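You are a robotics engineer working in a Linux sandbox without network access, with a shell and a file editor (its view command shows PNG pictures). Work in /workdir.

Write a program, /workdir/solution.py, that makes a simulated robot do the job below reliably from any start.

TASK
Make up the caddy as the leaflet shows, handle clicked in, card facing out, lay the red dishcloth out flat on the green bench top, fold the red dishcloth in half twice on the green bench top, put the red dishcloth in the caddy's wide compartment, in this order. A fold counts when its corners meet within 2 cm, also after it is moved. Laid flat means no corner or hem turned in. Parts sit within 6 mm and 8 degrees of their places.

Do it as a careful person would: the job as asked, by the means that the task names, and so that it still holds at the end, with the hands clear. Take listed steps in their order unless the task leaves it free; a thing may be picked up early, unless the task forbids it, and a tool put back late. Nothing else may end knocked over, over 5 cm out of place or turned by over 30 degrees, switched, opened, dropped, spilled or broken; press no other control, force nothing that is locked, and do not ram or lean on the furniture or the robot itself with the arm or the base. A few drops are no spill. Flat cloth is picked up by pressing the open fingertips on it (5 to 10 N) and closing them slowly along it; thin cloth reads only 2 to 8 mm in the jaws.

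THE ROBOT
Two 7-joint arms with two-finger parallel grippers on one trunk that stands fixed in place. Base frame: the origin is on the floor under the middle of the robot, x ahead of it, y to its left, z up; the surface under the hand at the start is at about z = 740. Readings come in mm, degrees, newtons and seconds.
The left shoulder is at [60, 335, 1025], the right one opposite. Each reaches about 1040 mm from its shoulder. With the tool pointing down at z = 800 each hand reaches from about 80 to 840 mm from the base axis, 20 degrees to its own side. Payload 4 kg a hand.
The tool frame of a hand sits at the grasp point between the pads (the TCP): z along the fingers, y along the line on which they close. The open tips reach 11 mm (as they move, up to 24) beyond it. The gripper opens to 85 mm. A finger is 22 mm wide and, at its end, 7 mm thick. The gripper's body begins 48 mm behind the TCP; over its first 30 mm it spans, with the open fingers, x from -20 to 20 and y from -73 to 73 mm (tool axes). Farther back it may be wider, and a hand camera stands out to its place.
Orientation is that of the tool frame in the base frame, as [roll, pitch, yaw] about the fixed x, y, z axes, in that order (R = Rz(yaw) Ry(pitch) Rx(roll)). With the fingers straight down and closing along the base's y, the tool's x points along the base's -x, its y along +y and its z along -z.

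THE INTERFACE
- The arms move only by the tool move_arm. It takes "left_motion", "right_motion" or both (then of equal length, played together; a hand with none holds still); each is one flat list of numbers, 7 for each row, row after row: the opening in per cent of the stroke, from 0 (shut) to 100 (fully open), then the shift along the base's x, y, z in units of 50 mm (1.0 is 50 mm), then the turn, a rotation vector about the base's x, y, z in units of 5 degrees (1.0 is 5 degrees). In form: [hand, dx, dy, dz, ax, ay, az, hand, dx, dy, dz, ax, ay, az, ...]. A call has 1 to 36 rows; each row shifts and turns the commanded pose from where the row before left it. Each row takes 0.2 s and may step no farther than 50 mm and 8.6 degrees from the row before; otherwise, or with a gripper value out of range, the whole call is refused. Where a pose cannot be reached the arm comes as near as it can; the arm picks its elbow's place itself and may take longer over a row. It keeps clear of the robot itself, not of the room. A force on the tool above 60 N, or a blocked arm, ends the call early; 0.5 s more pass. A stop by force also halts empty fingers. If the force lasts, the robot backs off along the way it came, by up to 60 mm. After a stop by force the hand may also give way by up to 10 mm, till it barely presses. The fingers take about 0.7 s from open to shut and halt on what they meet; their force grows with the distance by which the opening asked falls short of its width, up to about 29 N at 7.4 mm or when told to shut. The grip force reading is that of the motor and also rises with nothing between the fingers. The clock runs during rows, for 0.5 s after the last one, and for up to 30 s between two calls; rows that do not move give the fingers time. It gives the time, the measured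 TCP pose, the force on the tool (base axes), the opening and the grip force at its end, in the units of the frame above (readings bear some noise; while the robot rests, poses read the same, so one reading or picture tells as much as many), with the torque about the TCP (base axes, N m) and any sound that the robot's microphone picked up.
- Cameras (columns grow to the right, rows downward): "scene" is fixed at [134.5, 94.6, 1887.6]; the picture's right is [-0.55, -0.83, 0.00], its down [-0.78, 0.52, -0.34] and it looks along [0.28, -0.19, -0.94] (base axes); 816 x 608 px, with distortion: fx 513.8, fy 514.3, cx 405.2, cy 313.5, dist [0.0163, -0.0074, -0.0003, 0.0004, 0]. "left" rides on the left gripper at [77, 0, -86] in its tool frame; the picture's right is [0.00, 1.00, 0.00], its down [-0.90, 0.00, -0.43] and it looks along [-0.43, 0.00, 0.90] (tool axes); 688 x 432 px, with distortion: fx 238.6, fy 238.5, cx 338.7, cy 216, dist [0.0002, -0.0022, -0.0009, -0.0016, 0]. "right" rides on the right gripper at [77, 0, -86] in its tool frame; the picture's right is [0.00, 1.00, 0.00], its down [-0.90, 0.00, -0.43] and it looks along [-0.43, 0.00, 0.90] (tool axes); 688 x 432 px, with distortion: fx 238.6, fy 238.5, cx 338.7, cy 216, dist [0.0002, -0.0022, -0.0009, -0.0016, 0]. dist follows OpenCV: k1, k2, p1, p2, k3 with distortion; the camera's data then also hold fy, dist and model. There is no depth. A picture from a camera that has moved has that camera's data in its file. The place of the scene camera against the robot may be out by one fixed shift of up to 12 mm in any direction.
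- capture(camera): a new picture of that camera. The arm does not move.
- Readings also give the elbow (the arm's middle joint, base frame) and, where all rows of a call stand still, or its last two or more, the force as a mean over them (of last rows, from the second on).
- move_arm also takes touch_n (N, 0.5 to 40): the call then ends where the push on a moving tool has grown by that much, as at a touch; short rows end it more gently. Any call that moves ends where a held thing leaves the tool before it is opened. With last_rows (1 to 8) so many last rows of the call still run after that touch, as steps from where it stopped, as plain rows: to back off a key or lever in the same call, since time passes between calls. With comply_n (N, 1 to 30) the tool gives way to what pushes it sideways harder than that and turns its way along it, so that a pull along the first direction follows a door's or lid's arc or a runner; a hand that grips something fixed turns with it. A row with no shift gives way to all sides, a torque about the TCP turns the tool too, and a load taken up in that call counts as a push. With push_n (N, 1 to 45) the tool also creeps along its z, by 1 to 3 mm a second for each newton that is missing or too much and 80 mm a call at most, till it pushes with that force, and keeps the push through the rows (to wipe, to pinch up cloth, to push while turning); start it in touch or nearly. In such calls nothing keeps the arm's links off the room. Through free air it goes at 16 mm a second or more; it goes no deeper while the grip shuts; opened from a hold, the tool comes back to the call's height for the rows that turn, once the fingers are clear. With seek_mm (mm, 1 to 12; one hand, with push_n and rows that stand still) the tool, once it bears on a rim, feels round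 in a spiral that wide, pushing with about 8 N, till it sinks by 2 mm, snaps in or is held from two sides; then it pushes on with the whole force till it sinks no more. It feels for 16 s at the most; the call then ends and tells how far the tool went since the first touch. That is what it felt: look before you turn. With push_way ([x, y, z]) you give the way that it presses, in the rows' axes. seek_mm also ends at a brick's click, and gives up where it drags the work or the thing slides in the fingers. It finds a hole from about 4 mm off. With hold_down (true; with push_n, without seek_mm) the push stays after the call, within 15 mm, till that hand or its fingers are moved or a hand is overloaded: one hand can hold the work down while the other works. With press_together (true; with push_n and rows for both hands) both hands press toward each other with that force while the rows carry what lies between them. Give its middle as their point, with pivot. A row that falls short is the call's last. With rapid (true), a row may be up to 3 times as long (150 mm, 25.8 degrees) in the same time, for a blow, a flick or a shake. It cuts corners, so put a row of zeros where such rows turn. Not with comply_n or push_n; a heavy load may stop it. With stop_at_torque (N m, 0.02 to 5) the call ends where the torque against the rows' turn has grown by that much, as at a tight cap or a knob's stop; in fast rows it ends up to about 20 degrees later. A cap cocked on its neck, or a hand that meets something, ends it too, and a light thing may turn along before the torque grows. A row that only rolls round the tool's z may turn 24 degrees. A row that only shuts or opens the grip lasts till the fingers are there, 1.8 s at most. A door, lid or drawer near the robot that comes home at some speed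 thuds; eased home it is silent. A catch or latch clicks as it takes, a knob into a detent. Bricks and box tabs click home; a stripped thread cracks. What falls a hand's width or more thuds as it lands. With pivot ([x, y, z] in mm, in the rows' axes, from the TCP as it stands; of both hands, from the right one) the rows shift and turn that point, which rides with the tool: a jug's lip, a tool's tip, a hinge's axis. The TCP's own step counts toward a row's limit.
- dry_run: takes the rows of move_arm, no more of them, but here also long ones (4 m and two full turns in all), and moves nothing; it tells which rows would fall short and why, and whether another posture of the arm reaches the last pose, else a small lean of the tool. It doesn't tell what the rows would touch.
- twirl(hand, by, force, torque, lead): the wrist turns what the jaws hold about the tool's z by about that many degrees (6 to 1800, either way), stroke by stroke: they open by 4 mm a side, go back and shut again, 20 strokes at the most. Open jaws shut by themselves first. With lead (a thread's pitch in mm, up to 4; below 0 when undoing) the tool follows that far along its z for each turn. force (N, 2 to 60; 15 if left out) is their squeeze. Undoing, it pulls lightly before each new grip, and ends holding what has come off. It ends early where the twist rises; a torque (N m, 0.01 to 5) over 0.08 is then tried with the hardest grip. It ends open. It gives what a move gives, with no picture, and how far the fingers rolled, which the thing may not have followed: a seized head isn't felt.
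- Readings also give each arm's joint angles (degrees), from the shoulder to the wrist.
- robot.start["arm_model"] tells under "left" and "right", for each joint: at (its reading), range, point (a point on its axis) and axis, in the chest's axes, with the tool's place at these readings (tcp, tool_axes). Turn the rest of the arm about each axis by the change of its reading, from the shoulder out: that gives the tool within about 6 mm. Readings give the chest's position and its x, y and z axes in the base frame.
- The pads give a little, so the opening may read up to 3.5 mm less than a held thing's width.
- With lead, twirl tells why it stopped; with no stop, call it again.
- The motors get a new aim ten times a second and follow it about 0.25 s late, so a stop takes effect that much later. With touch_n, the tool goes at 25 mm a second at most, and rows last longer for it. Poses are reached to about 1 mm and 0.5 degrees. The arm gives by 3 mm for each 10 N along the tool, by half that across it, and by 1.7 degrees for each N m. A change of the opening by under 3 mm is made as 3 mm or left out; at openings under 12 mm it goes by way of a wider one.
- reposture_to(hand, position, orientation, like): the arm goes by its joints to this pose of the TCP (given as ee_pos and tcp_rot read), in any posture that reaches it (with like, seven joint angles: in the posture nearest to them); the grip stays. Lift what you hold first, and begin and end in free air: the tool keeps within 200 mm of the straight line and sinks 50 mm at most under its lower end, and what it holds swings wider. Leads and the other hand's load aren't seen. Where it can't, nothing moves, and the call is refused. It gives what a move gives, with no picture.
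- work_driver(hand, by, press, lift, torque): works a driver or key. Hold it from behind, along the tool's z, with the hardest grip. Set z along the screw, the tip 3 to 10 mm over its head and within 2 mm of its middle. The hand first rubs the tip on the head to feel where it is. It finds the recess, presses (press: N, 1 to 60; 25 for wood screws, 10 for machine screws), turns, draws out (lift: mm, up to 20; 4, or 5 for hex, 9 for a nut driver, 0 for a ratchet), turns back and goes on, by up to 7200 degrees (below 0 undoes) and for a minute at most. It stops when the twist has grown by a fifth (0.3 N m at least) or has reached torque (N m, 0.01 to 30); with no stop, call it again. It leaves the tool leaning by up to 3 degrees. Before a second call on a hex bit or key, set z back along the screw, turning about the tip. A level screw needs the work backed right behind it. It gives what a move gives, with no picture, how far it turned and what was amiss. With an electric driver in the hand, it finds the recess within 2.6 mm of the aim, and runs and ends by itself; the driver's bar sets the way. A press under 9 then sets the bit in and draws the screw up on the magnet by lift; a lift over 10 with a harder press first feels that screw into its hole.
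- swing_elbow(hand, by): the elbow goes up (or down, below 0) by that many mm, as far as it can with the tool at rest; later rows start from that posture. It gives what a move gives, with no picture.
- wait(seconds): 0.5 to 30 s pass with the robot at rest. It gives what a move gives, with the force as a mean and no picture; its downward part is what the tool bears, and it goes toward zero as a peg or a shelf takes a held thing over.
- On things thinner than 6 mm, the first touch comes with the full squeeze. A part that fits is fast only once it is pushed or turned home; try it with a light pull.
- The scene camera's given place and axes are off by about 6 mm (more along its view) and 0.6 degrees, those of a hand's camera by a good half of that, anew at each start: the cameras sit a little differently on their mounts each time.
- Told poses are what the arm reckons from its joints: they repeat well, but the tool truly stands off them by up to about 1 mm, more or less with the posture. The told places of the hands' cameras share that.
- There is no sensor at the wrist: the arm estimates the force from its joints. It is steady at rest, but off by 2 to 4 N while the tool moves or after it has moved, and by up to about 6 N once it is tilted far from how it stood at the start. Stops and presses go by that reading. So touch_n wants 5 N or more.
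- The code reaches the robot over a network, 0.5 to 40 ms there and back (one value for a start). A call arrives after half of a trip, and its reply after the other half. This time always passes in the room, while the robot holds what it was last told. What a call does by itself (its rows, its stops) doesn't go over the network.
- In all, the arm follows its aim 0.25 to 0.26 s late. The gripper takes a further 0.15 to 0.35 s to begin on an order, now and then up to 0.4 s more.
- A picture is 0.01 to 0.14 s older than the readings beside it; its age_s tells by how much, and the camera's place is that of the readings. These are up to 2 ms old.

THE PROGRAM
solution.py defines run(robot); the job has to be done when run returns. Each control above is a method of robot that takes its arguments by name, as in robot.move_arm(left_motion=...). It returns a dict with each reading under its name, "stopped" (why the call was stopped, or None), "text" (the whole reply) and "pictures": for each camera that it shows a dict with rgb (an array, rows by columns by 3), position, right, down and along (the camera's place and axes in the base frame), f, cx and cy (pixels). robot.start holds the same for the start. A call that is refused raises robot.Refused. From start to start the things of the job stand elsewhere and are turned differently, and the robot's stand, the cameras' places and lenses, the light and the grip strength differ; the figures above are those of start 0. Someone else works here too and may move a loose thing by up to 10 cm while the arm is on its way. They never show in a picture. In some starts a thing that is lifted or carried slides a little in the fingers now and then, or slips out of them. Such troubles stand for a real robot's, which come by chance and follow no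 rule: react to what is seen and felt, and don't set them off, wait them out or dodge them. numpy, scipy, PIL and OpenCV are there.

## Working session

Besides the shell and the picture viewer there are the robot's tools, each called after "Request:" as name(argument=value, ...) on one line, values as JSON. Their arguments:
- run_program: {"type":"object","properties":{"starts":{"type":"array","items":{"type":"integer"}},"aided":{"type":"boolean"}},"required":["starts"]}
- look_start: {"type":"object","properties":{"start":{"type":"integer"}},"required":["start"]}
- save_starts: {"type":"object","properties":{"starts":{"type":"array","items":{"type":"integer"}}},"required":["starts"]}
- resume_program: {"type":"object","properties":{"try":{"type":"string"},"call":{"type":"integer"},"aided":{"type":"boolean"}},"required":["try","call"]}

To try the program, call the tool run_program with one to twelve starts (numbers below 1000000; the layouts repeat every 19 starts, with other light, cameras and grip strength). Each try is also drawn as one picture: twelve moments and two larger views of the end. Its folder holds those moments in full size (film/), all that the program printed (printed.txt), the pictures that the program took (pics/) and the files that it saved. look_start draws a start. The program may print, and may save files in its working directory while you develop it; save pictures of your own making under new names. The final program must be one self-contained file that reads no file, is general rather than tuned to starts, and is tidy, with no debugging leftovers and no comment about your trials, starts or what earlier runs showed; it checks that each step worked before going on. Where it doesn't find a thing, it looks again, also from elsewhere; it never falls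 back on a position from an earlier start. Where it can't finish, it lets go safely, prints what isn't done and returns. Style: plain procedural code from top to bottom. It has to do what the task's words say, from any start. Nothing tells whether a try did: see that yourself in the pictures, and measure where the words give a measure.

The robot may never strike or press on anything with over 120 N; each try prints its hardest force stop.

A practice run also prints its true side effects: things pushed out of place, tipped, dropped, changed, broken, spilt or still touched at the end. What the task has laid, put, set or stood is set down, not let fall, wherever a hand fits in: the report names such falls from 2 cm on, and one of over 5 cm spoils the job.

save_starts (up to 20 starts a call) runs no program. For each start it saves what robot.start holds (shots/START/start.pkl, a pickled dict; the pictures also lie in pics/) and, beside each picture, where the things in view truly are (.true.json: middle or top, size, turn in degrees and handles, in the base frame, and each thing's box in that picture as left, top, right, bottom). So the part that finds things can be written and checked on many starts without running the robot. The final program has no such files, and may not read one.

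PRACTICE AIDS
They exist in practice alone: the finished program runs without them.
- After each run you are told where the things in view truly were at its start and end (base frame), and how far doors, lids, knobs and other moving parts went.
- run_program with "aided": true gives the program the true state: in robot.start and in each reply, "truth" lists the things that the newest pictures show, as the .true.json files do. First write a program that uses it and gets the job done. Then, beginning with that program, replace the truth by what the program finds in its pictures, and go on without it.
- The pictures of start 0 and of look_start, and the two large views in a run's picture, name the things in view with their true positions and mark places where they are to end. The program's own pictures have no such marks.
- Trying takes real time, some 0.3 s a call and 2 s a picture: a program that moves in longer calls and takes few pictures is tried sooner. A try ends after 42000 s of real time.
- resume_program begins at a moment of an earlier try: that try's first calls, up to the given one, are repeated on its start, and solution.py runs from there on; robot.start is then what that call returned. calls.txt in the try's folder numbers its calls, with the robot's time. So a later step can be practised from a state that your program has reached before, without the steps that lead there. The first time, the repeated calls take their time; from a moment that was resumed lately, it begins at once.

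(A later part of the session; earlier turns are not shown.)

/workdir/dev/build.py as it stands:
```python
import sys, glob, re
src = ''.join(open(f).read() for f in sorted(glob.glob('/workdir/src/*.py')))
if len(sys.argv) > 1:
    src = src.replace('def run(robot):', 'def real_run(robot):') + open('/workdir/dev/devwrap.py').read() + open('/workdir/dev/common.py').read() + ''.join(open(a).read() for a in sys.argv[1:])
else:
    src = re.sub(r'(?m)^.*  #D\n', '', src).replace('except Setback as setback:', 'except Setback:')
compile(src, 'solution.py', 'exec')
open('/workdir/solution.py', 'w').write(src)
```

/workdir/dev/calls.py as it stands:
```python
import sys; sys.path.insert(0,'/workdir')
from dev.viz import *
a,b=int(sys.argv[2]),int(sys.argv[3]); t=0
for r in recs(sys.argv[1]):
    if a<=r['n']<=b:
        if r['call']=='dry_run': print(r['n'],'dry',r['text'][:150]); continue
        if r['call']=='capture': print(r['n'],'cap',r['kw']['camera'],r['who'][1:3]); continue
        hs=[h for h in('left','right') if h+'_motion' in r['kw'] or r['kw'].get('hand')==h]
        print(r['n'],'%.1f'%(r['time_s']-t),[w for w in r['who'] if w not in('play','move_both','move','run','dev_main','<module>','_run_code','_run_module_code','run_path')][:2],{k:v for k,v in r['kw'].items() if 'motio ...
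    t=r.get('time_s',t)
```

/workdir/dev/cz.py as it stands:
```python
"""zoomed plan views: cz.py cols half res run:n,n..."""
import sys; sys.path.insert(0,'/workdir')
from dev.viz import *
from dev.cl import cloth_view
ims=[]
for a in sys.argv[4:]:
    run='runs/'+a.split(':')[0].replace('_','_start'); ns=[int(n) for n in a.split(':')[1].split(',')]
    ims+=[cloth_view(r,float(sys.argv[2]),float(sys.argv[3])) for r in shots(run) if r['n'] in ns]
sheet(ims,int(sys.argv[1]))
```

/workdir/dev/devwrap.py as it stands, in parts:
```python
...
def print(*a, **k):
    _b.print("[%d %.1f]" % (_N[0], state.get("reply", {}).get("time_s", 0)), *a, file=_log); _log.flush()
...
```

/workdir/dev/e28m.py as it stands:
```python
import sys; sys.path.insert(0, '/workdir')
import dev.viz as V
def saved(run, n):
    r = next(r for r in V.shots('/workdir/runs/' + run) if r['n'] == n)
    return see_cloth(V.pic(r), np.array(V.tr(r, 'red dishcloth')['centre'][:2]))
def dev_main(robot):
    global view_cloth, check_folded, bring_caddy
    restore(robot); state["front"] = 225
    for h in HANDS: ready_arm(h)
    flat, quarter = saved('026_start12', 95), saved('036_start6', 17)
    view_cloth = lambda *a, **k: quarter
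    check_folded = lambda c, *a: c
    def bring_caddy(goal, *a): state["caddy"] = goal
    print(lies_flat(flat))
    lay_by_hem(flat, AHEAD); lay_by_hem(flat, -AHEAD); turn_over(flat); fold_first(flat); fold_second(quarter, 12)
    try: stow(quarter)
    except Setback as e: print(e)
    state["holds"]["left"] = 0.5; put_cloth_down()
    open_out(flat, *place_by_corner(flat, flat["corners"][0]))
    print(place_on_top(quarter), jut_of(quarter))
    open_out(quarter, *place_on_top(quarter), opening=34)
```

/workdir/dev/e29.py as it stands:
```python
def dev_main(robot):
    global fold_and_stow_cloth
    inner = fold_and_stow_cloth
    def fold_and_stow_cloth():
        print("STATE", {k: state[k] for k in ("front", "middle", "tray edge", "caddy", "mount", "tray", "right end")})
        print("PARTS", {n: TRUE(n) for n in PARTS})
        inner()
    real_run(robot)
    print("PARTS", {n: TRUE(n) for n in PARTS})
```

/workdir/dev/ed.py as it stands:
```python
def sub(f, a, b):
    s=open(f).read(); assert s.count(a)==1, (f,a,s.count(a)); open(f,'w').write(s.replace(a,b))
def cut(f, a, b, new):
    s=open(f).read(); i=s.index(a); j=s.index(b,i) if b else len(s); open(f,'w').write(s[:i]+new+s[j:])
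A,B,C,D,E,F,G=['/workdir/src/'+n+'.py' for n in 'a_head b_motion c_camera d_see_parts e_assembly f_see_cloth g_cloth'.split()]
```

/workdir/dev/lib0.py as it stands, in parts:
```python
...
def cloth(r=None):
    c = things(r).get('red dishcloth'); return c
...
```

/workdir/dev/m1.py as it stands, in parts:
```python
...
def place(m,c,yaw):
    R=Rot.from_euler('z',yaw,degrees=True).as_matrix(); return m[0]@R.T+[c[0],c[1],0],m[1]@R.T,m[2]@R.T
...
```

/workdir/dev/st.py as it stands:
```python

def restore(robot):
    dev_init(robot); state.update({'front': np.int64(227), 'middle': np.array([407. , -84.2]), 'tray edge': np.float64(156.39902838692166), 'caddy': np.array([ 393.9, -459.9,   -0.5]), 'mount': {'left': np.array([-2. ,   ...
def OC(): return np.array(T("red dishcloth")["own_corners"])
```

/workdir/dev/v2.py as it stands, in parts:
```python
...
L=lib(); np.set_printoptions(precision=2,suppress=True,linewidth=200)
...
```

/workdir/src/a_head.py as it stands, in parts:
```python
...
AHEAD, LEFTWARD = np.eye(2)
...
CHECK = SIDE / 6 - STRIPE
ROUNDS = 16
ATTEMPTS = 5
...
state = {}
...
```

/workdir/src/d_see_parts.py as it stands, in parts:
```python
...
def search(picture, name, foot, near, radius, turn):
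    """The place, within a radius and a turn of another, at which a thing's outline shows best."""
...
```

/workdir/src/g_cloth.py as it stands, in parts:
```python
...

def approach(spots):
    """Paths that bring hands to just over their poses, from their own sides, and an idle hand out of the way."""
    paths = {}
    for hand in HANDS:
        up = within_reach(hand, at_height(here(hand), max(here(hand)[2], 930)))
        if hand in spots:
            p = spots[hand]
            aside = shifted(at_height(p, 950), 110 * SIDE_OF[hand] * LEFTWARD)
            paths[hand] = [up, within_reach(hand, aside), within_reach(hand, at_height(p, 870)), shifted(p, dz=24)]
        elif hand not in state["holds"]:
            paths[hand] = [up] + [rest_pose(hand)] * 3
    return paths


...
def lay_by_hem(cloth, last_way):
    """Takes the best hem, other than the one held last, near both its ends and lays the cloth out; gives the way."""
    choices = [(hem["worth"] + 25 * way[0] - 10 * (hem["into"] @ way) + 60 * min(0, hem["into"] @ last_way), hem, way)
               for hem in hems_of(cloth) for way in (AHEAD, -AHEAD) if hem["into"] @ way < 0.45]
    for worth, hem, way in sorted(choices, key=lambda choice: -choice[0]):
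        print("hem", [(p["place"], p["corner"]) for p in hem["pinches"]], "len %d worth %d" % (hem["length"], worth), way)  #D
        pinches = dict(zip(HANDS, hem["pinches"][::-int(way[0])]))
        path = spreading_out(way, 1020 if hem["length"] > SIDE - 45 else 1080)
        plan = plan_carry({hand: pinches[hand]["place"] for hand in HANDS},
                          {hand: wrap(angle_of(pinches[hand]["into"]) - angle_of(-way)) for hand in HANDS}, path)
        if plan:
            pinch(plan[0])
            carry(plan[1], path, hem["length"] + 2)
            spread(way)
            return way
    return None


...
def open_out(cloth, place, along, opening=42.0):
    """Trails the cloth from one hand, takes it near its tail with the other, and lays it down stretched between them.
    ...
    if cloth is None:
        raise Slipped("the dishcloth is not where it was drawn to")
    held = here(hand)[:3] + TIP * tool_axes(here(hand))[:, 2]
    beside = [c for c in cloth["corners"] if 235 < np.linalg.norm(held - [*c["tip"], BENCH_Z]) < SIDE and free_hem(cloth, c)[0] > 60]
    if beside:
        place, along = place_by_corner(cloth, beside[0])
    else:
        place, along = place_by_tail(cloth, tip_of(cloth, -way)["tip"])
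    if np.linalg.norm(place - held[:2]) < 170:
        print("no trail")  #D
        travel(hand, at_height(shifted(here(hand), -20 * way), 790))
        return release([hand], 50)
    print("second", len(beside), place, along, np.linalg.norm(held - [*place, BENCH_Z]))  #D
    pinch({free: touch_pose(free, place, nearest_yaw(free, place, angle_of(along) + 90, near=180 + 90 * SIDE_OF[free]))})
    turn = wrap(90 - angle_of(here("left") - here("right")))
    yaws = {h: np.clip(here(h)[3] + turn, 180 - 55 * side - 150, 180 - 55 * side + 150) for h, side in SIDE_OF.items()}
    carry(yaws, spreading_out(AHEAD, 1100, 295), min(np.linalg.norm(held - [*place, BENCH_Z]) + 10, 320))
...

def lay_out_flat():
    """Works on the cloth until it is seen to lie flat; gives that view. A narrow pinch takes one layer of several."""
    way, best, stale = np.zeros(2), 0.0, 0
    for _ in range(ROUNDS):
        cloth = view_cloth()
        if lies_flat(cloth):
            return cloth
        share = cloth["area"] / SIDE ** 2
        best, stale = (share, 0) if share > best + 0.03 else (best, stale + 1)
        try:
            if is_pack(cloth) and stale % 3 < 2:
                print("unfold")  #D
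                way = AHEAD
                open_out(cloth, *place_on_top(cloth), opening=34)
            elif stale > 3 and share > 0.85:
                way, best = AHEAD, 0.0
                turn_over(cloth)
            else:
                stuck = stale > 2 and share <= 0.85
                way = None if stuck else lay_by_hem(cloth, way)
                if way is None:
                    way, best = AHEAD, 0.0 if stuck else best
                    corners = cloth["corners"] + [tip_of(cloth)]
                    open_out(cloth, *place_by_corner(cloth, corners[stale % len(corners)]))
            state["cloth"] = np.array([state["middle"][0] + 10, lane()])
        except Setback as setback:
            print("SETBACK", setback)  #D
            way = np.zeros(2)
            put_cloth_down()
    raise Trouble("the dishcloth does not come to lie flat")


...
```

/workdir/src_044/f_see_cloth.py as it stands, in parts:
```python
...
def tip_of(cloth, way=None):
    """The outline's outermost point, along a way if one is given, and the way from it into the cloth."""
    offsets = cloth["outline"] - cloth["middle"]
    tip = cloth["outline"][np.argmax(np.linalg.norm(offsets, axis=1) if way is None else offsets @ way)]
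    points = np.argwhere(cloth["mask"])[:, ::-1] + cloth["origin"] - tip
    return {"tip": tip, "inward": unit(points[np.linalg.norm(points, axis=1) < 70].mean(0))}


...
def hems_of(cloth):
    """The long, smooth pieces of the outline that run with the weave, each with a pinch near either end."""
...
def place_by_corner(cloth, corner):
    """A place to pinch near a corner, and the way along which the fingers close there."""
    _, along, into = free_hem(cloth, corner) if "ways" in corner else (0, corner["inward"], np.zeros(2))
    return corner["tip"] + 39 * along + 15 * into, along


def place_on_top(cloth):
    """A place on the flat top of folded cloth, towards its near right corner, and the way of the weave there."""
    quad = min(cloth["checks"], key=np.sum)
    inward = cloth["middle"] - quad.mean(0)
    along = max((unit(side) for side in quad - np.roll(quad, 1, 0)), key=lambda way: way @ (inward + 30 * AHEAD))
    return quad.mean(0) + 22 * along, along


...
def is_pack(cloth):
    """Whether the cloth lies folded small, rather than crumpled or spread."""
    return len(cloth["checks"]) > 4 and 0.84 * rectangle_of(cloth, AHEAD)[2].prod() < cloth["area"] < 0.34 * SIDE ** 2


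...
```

```bash
cd /workdir; sed -n '/STATE/,$p' runs/044_start62/log.txt | grep -vE "pinch|lifted|juts|stretch|hangs|laid|      cloth|PARTS" | cut -c1-170 | head -120
```

```text
[193 346.9] STATE {'front': np.int64(223), 'middle': array([403. ,   0.6]), 'tray edge': np.float64(268.96124483463433), 'caddy': array([ 387. , -402.8,   -0.2]), 'mount'
[196 354.4]    see: area 0.32 whole ['3:53/f8'] open 0.3
[196 354.4] flat? [] 3 16.31614602106865
[196 354.4] hem [(array([403.2,  28.6]), False), (array([509.9, 144.8]), True)] len 260 worth 289 [1. 0.]
[214 396.3]    see: area 0.50 CUT ['0:3/f2'] open 0.48
[216 397.8]    see: area 0.50 whole ['0:3/f3', '1:4/f9'] open 0.48
[216 397.8] flat? [243.6] 17 24.914687531495865
[216 397.8] hem [(array([393.8, -47.2]), True), (array([ 521.6, -120.7]), False)] len 166 worth 180 [-1. -0.]
[234 435.3]    see: area 0.81 whole [] open 0.76
[234 435.3] flat? [] 25 18.542472407817968
[234 435.3] hem [(array([267.7,  84.2]), False), (array([ 303.3, -112.6]), False)] len 219 worth 122 [-1. -0.]
[252 473.6]    see: area 1.03 whole ['3:3/f7', '2:1/f3', '1:3/f7'] open 0.97
[252 473.6] flat? [288.4 291.3 404.6] 35 8.632907485277812
[252 473.6] hem [(array([ 486.9, -142.1]), True), (array([465., 119.]), True)] len 260 worth 392 [1. 0.]
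[269 511.3]    see: area 1.05 CUT ['0:6/f2', '3:3/f4', '2:3/f2', '1:6/f5'] open 0.98
[271 512.6]    see: area 1.05 whole ['0:5/f2', '3:3/f4', '2:3/f4', '1:5/f5'] open 0.98
[271 512.6] flat? [290.6 295.6 297.1 298.9 415.5 420.5] 36 4.639036280325364
[271 512.6] FLAT
[287 544.8]    see: area 0.54 whole ['0:145/f2', '0:5/f2', '1:143/f4', '2:1/f6'] open 0.52
[287 544.8] FOLDED [154.6 304.9] 1.08 jut 8.0
[303 581.0]    see: area 0.29 whole ['1:203/f4', '2:137/f9', '3:142/f4'] open 0.28
[303 581.0] FOLDED [164. 158.] 1.15 jut 15.3
[303 581.0] SETBACK the dishcloth's corners do not meet
[310 598.1]    see: area 0.29 whole ['1:203/f4', '2:136/f7', '3:142/f4'] open 0.28
[310 598.1] flat? [148.5 152.  213.8] 9 2.7238485140060433
[310 598.1] unfold
[310 598.1] trail right [356.8 -28.7] 90.00000000000001 121.6095370957088
[320 619.6]    see: area 0.23 whole ['1:114/f18'] open 0.2
[320 619.6] no trail
[326 629.4]    see: area 0.25 whole ['2:44/f26'] open 0.23
[326 629.4] flat? [] 4 12.573055738664763
[326 629.4] trail right [422.2 -44.5] 204.4855608321156 360.0
[336 655.1]    see: area 0.44 whole ['3:2/f5', '0:124/f4'] open 0.3
[336 655.1] second 1 [304.7 -55.5] [1.  0.1] 209.56186966460834
[351 691.9]    see: area 0.32 whole ['3:89/f13', '0:4/f2'] open 0.31
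[351 691.9] flat? [107.2] 8 13.354566973231734
[351 691.9] unfold
[351 691.9] trail right [524.6 -64.1] 186.7050813814418 165.76429316477032
[361 714.6]    see: area 0.29 whole ['3:129/f6'] open 0.26
[361 714.6] no trail
[367 724.6]    see: area 0.32 whole ['3:22/f17', '0:135/f2'] open 0.29
[367 724.6] flat? [] 6 18.2518957493831
[367 724.6] hem [(array([370.1, -78.3]), True), (array([ 404.9, -256.8]), False)] len 190 worth 189 [-1. -0.]
[384 763.5]    see: area 0.41 whole ['0:117/f10'] open 0.39
[384 763.5] flat? [] 12 10.75416230243189
[384 763.5] hem [(array([ 335.1, -103.2]), False), (array([335.2, 101.7]), False)] len 222 worth 263 [1. 0.]
[402 805.8]    see: area 0.48 CUT ['0:126/f5', '1:106/f10'] open 0.45
[404 807.4]    see: area 0.48 whole ['0:129/f6', '1:107/f14'] open 0.45
[404 807.4] flat? [] 16 12.737881801242963
[404 807.4] hem [(array([463. , 129.7]), True), (array([ 484.4, -122.5]), False)] len 254 worth 282 [-1. -0.]
[418 835.6] STOP stopped in row 3 (right hand): the held thing left the tool; the commanded pose is now the measured one
[423 847.1]    see: area 0.51 whole ['0:128/f8'] open 0.47
[423 847.1] flat? [] 15 10.482179459734002
[423 847.1] hem [(array([263.9, 123.8]), True), (array([ 259. , -132.6]), False)] len 260 worth 210 [-1. -0.]
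[440 884.1]    see: area 0.51 whole ['3:7/f5'] open 0.48
[440 884.1] flat? [] 15 10.197400605964528
[440 884.1] hem [(array([ 337.1, -106.5]), False), (array([326.1, 130.6]), True)] len 248 worth 335 [1. 0.]
[458 923.9]    see: area 0.64 CUT ['3:5/f6'] open 0.6
[460 925.3]    see: area 0.64 whole ['3:5/f7'] open 0.6
[460 925.3] flat? [] 18 11.347446423479155
[460 925.3] hem [(array([ 542.1, -134.8]), False), (array([523. , 117.6]), True)] len 257 worth 290 [1. 0.]
[477 965.2]    see: area 0.64 whole ['3:5/f6'] open 0.61
[477 965.2] flat? [] 18 15.49216250720755
[477 965.2] hem [(array([ 530.4, -119.9]), False), (array([525. , 128.5]), True)] len 254 worth 274 [1. 0.]
[494 1004.7]    see: area 1.02 CUT ['0:5/f2', '3:4/f2'] open 0.96
[496 1006.8]    see: area 1.02 whole ['0:5/f2', '3:5/f2'] open 0.96
[496 1006.8] flat? [298.2] 33 4.021283094717539
[496 1006.8] hem [(array([558.2, 103.5]), True), (array([290.5, 108.9]), True)] len 260 worth 370 [1. 0.]
[513 1045.1]    see: area 1.04 CUT ['0:1/f6', '2:3/f11', '3:2/f5'] open 0.98
[515 1046.4]    see: area 1.04 whole ['0:1/f6', '2:3/f11', '3:2/f5'] open 0.98
[515 1046.4] flat? [288.1 288.2 411.1] 35 7.3489132355163385
[515 1046.4] hem [(array([ 291.3, -108.3]), True), (array([ 549.9, -109.2]), True)] len 260 worth 378 [1. 0.]
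[532 1085.6]    see: area 1.04 CUT ['0:3/f4', '3:3/f3', '2:3/f6'] open 0.98
[534 1086.9]    see: area 1.04 whole ['0:1/f4', '3:4/f3', '2:3/f6'] open 0.98
[534 1086.9] flat? [292.9 294.  413.3] 35 2.49654773285598
[534 1086.9] hem [(array([559.3, 107.8]), True), (array([293.3, 107.7]), True)] len 260 worth 369 [1. 0.]
[551 1124.8]    see: area 1.03 CUT ['0:1/f6', '3:5/f10', '2:3/f8'] open 0.98
[553 1126.1]    see: area 1.04 whole ['0:1/f5', '3:4/f9', '2:3/f9'] open 0.98
[553 1126.1] flat? [281.8 292.6 413.5] 35 8.161608258982763
[553 1126.1] hem [(array([ 309.1, -125.2]), True), (array([ 561. , -107.3]), True)] len 260 worth 368 [1. 0.]
[570 1165.6]    see: area 1.05 CUT ['0:2/f5', '3:2/f2', '2:2/f3'] open 0.97
[572 1166.8]    see: area 1.05 whole ['0:2/f5', '3:3/f4', '2:2/f3'] open 0.97
[572 1166.8] flat? [294.2 296.  416.6] 35 2.497037036253758
[572 1166.8] hem [(array([557.8, 111.9]), True), (array([292. , 110.6]), True)] len 260 worth 370 [1. 0.]
[589 1205.3]    see: area 1.04 CUT ['0:2/f3', '2:2/f7', '3:1/f6'] open 0.99
[591 1206.6]    see: area 1.04 whole ['0:2/f4', '2:2/f8', '3:2/f7'] open 0.99
[591 1206.6] flat? [287.2 292.  415.5] 35 4.7908042975995
[591 1206.6] hem [(array([278.3, -98.6]), True), (array([ 541.4, -106.5]), True)] len 260 worth 382 [1. 0.]
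[609 1251.5] Stopped, as the dishcloth does not come to lie flat. Not done: laying the dishcloth out flat; folding it twice; putting it in the caddy.
```

```bash
cd /workdir && grep -n -B12 -A6 "^\[43[01] .*STOP" runs/044_start66/log.txt | cut -c1-230 | tail -30; python dev/calls.py runs/044_start66 426 434
```

```text
221-[414 824.4] pinch [('right', array([369.8, -34.6, 768.5,  96.8,   0.1,  -0.1]), 8.0)]
222-[414 824.4]       cloth 357,-71,21 311,-57,3 300,-48,1 317,-51,1 d [51, 14, 17, 48, 64, 8] open 0.28
223-[415 825.4]    lifted [8.0]
224-[416 829.0]       cloth 414,102,390 383,153,131 455,108,45 382,159,163 d [265, 120, 147, 236, 347, 32] open 0.11
225-[419 836.4]    see: area 0.37 whole ['3:59/f27'] open 0.34
226-[419 836.4] second 0 [388.1   4.4] [-1.  -0.3] 253.26486303231084
227-[421 836.4] STOP stopped in row 9 (right hand): the held thing left the tool; the commanded pose is now the measured one
228-[422 840.5] SETBACK the right hand lost its hold
229-[429 858.2]    see: area 0.39 whole [] open 0.37
230-[429 858.2] flat? [] 6 22.702740122828644
231-[429 858.2]       cloth 424,-271,13 377,-56,1 443,49,1 377,-76,3 d [220, 124, 141, 200, 320, 20] open 0.37
232-[429 858.2] trail right [ 395.3 -248.3] 168.51677793828645 172.73371606660692
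233:[431 858.2] STOP stopped in row 19 (right hand): the force on the tool passed its limit at 60 N (the readings are from after th
234-[434 869.1] pinch [('right', array([ 395. , -247.7,  799.9,  168.2,   -0.3,   -0.1]), 0.0)]
235-[434 869.1]       cloth 430,-250,15 377,-56,1 443,49,1 377,-76,3 d [201, 124, 141, 182, 299, 20] open 0.36
236-[435 870.2]    lifted [0.0]
237-[439 878.2] pinch [('right', array([ 397.1, -246.4,  776. ,  168.3,    0.3,   -0.1]), 4.0)]
238-[439 878.2]       cloth 433,-247,19 377,-56,1 443,49,1 377,-76,3 d [199, 124, 141, 180, 296, 20] open 0.35
239-[440 879.3]    lifted [2.4]
426 4.2 ['ready_arm', 'withdraw'] {'hand': 'right', 'position': [510.0, -335.0, 1020.0], 'orientation': [180.0, 0.0, -1.2722218725854067e-14], 'like': [0, 22, 0, 86, 0, 72, 0]} r n0 [510.3, -334.9, 1019.3] w60.5 F[0.9, -0.1, -1.3] j 
427 2.7 ['travel', 'go_to'] {} r n7 [419.8, -534.4, 1001.2] w60.5 F[0.8, -0.3, -1.8] j 
428 2.8 ['travel', 'go_to'] {} l n11 [358.1, 14.3, 1045.4] w84.8 F[-0.4, 0.1, 0.6] j 
429 cap left ['look', 'view_cloth']
430 dry every row is in reach
431 5.4 ['pinch', 'trail'] {} l n19 [420.5, 535.4, 999.2] w84.8 F[-1.1, -0.6, 0.0] j r n19 [394.8, -246.8, 798.1] w42.4 F[-0.4, -1.3, 3.3] j stopped in row 19 (right hand): the force on the t
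432 1.0 ['pinch', 'trail'] {'touch_n': 10} r n7 [394.4, -246.5, 798.1] w42.4 F[-0.6, -0.8, 3.5] j stopped in row 3 (right hand): the force on the to
433 1.2 ['pinch', 'trail'] {'push_n': 7.0} r n3 [394.5, -246.9, 798.0] w42.9 F[-1.6, -0.8, 6.7] j 
434 3.3 ['slide_fingers', 'pinch'] {'push_n': 7.0} r n12 [395.0, -247.7, 799.9] w0.0 F[-0.7, -3.1, 6.6] j 
```

```bash
cd /workdir && python - <<'EOF'
import re,glob
for f in sorted(glob.glob('runs/04[24]_start*/log.txt')):
    m=re.search(r"'front': np.int64\((\d+)\), 'middle': array\(\[(.*?)\]\), 'tray edge': np.float64\(([-\d.]+)\), 'caddy': array\(\[(.*?)\]",open(f).read())
    if m:
        c=[float(v) for v in m[4].split(',')]; print(f[5:16],m[1],m[2],round(float(m[3])),round(c[1]+135),'free',round(float(m[3])-c[1]-135))
EOF
grep -A1 "flat?" runs/044_start62/log.txt | tail -20 | grep cloth | cut -c1-150; python dev/cz.py 3 190 1.2 044_62:496,515,534,553,572,591
```

```text
042_start31 219 399. ,  99.8 372 -172 free 544
042_start33 225 405. ,  -1.8 268 -272 free 540
042_start34 219 399.,  -8. 255 -271 free 527
042_start35 219 399., -89. 146 -324 free 470
042_start36 222 402.,  -4. 264 -272 free 536
042_start37 220 400. ,   4.1 277 -268 free 545
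042_start38 225 405. , -77.2 170 -325 free 495
042_start39 226 406. , -82.9 157 -323 free 479
042_start40 272 452. , -10.1 251 -271 free 523
042_start41 220 400.,   7. 284 -270 free 554
042_start42 224 404. ,  -3.2 262 -268 free 530
044_start55 219 399. ,  -2.2 266 -270 free 536
044_start56 222 402.,   4. 278 -270 free 549
044_start58 227 407. , -84.2 156 -325 free 481
044_start59 274 454. , -12.2 248 -272 free 520
044_start61 218 398. ,  -0.1 269 -269 free 538
044_start62 223 403. ,   0.6 269 -268 free 537
044_start63 220 400. ,   0.6 270 -269 free 540
044_start64 217 397. , -11.3 249 -272 free 521
044_start66 218 398. , -14.4 243 -272 free 514
[477 965.2]       cloth 519,176,10 362,-16,24 563,-124,1 566,137,1 d [248, 229, 261, 61, 303, 256] open 0.61
[496 1006.8]       cloth 280,145,1 319,-112,23 558,-125,1 574,137,1 d [260, 240, 262, 294, 387, 357] open 0.96
[515 1046.4]       cloth 572,139,1 314,107,22 274,-144,1 565,-150,1 d [260, 255, 291, 289, 410, 359] open 0.98
[534 1086.9]       cloth 280,145,1 317,-111,22 575,-148,1 574,144,1 d [259, 261, 292, 294, 415, 362] open 0.98
[553 1126.1]       cloth 569,147,1 317,92,22 297,-167,1 578,-148,1 d [258, 260, 281, 295, 415, 355] open 0.98
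[572 1166.8]       cloth 279,147,1 316,-108,22 574,-146,1 572,149,1 d [258, 261, 295, 293, 415, 363] open 0.97
[591 1206.6]       cloth 572,140,1 314,116,20 261,-139,1 555,-147,1 d [259, 261, 294, 287, 417, 357] open 0.99
```

View /workdir/pics/a.png

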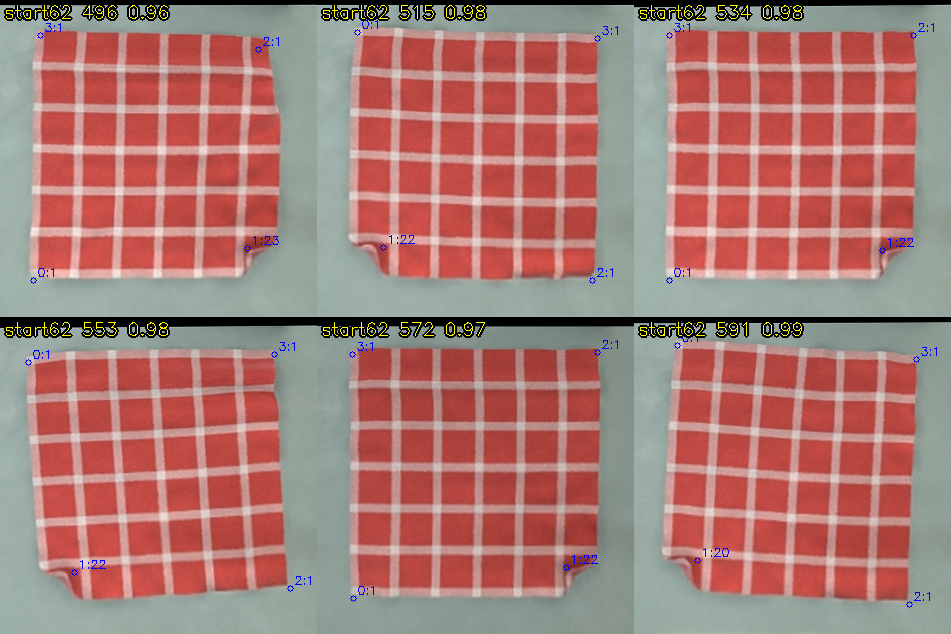

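```bash
cd /workdir && python - <<'EOF'
import re,glob
for f in sorted(glob.glob('runs/04[234]_start*/log.txt')):
    s=''; area=None; L=open(f).read().split('\n')
    for i,l in enumerate(L):
        m=re.search(r'see: area ([\d.]+)',l)
        if m: area=float(m[1])
        m=re.search(r'flat\? \[(.*?)\] (\d+)',l)
        if m:
            z=[int(t.split(',')[2]) for t in L[i+1].split('cloth ')[1].split(' d ')[0].split()] if 'cloth ' in L[i+1] else [0]
            s+=' %d'%round(area*100)+('^%d'%max(z) if area>0.9 else '')
        if '] hem ' in l and not s.endswith(('h','b')): s+='b' if '[-1.' in l[-12:] else 'h'
        if '] turn over' in l: s+='T'
        if '] trail' in l: s+='t'
        if l.endswith('FLAT'): s+='F |'
    print(f[5:16],s)
EOF
```

```text
042_start31  35h 63h 94^2h 99^4h 105^2F |
042_start32 
042_start33  35t 37h 53b 80h 87b 104^4F | 29h 24t 52b 99^5h 105^5F |
042_start34  25t 67b 104^8F |
042_start35  35h 54b 80h 104^2F |
042_start36  33h 56b 83h 105^3F | 28t 23h 27t 18t 18t 17t 19h 35t 57b 102^4h
042_start37  43h 99^1h 103^1F |
042_start38  33t 82b 104^6F |
042_start39  35h 81b 102^4h 104^2h 104^2F |
042_start40  30t 42b 51h 101^5h 103^4F |
042_start41  37h 73b 103^18F |
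042_start42  37h 94^2h 104^3F |
043_start43  32t 70b 105^11h 105^11F | 28t 55b 65h 102^2h 104^9h 102^9h 98^8h 101^7T 74b 99^12h
043_start44  30h 57b 103^3F | 54h 53h 55h 62b 105^3F |
043_start45  34h 88h 104^2F | 30t 54h 66h 72h 105^5h 104^5h 104^5F |
043_start46  34h 98^2h 97^2h 105^1F | 58b 58h 55b 103^11F |
043_start47 
043_start48  39h 94^2h 102^2F | 26t 53b 103^20F |
043_start49  34h 41h 45b 101^6h 104^6F | 29t 51b 90h 104^5F |
043_start50  35h 96^3h 97^4h 102^3F | 28t 28t 21t 55b 83h 97^2h 97^3h 105^3F |
043_start51 
043_start52  35t 19t 22t 26t 23t 24t 54h 53h 99^6h 104^8h
043_start53  25t 32t 54b 65h 98^4h 103^2h 105^2F |
043_start54  35h 47b 55h 104^2F | 28t 54b 56h 105^5h 105^5F |
044_start55  33h 70b 103^6F |
044_start56  43h 103^2F | 28t 27t 47b 74h 80b 104^12F |
044_start57 
044_start58  35h 65h 104^5F | 30t 73b 101^6h 105^5F | 28t 48b 79h 81b 92^7h 82b 98^6h 102^9h 105^12F | 29ht 63b 101^6h 101^7h 104^7F |
044_start59  31t 61b 79h 105^5F |
044_start60 
044_start61  38h 97^2h 104^3F |
044_start62  32h 50b 81b 103^7h 105^8F | 29t 25t 32t 32b 41h 48b 51b 51h 64h 64h 102^23h 104^22h 104^22h 104^22h 105^22h 104^20h
044_start63  30h 80b 98^2h 105^3F | 23t 24t 24t 24t 23t 32t 72b 100^1h 105^1h 105^1F | 29t 74b 97^1h 105^1F | 31t 29h 50b 83h 105^17F | 28t 33t 60b 99^10h 104^8F |
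044_start64  34h 60b 51t 74b 102^6h 101^3h 105^4F | 29t 67b 104^28h 104^24F | 53h 66b 105^6h 104^5F | 29t 35t 57b 90h 101^19h 104^19F | 53h 57h 64h 61h 90h 85h 102^16h 104^16F |
044_start65 
044_start66  36h 99^12h 101^18h 104^10F | 30t 50b 65h 104^4F | 30t 39t 46b 89h 104^4F |
```

```bash
cd /workdir && python - <<'EOF'
import sys; sys.path.insert(0,'dev')
from ed import *
sub(G, '''def approach(spots):''', '''def is_clear(place, along):
    """Whether open fingers that close along a way at a place stand clear of the caddy and the tray."""
    reach = 14 + 30 * abs(along[1])
    return state["caddy"][1] + 135 + reach < place[1] < state["tray edge"] - reach


def approach(spots):''')
sub(G, '''               for hem in hems_of(cloth) for way in (AHEAD, -AHEAD) if hem["into"] @ way < 0.45]''',
'''               for hem in hems_of(cloth) for way in (AHEAD, -AHEAD)
               if hem["into"] @ way < 0.45 and all(is_clear(p["place"], p["into"]) for p in hem["pinches"])]''')
sub(G, '''    if np.linalg.norm(place - held[:2]) < 170:''', '''    if np.linalg.norm(place - held[:2]) < 170 or not is_clear(place, along):''')
sub(G, '''            if is_pack(cloth) and stale % 3 < 2:''', '''            if is_pack(cloth) and stale % 3 < 2 and is_clear(*place_on_top(cloth)):''')
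sub(G, '''            elif stale > 3 and share > 0.85:''', '''            elif stale > 2 and share > 0.85:''')
sub(G, '''                stuck = stale > 2 and share <= 0.85
                way = None if stuck else lay_by_hem(cloth, way)
                if way is None:
                    way, best = AHEAD, 0.0 if stuck else best
                    corners = cloth["corners"] + [tip_of(cloth)]
                    open_out(cloth, *place_by_corner(cloth, corners[stale % len(corners)]))
''', '''                way = None if stale > 2 else lay_by_hem(cloth, way)
                if way is None:
                    way, best = AHEAD, 0.0 if stale > 2 else best
                    places = clear_places(cloth)
                    open_out(cloth, *places[stale % len(places)])
''')
sub(G, '''def lay_out_flat():''', '''def clear_places(cloth):
    """The places by the cloth's corners that a hand is free to pinch, or else one on the side towards the free bench."""
    places = [place_by_corner(cloth, corner) for corner in cloth["corners"] + [tip_of(cloth)]]
    return [p for p in places if is_clear(*p)] or [place_by_corner(cloth, tip_of(cloth, state["middle"] - cloth["middle"]))]


def lay_out_flat():''')
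sub(A, "ROUNDS = 16", "ROUNDS = 20")
EOF
python dev/build.py dev/st.py dev/e28m.py; python dev/mock.py 10 400 | grep -i traceback; echo 'ATTEMPTS = 3; ROUNDS = 12' > dev/lim.py; python dev/build.py dev/e29.py dev/lim.py; rm -rf src_056; cp -r src src_056
```

```text
(no output)
```

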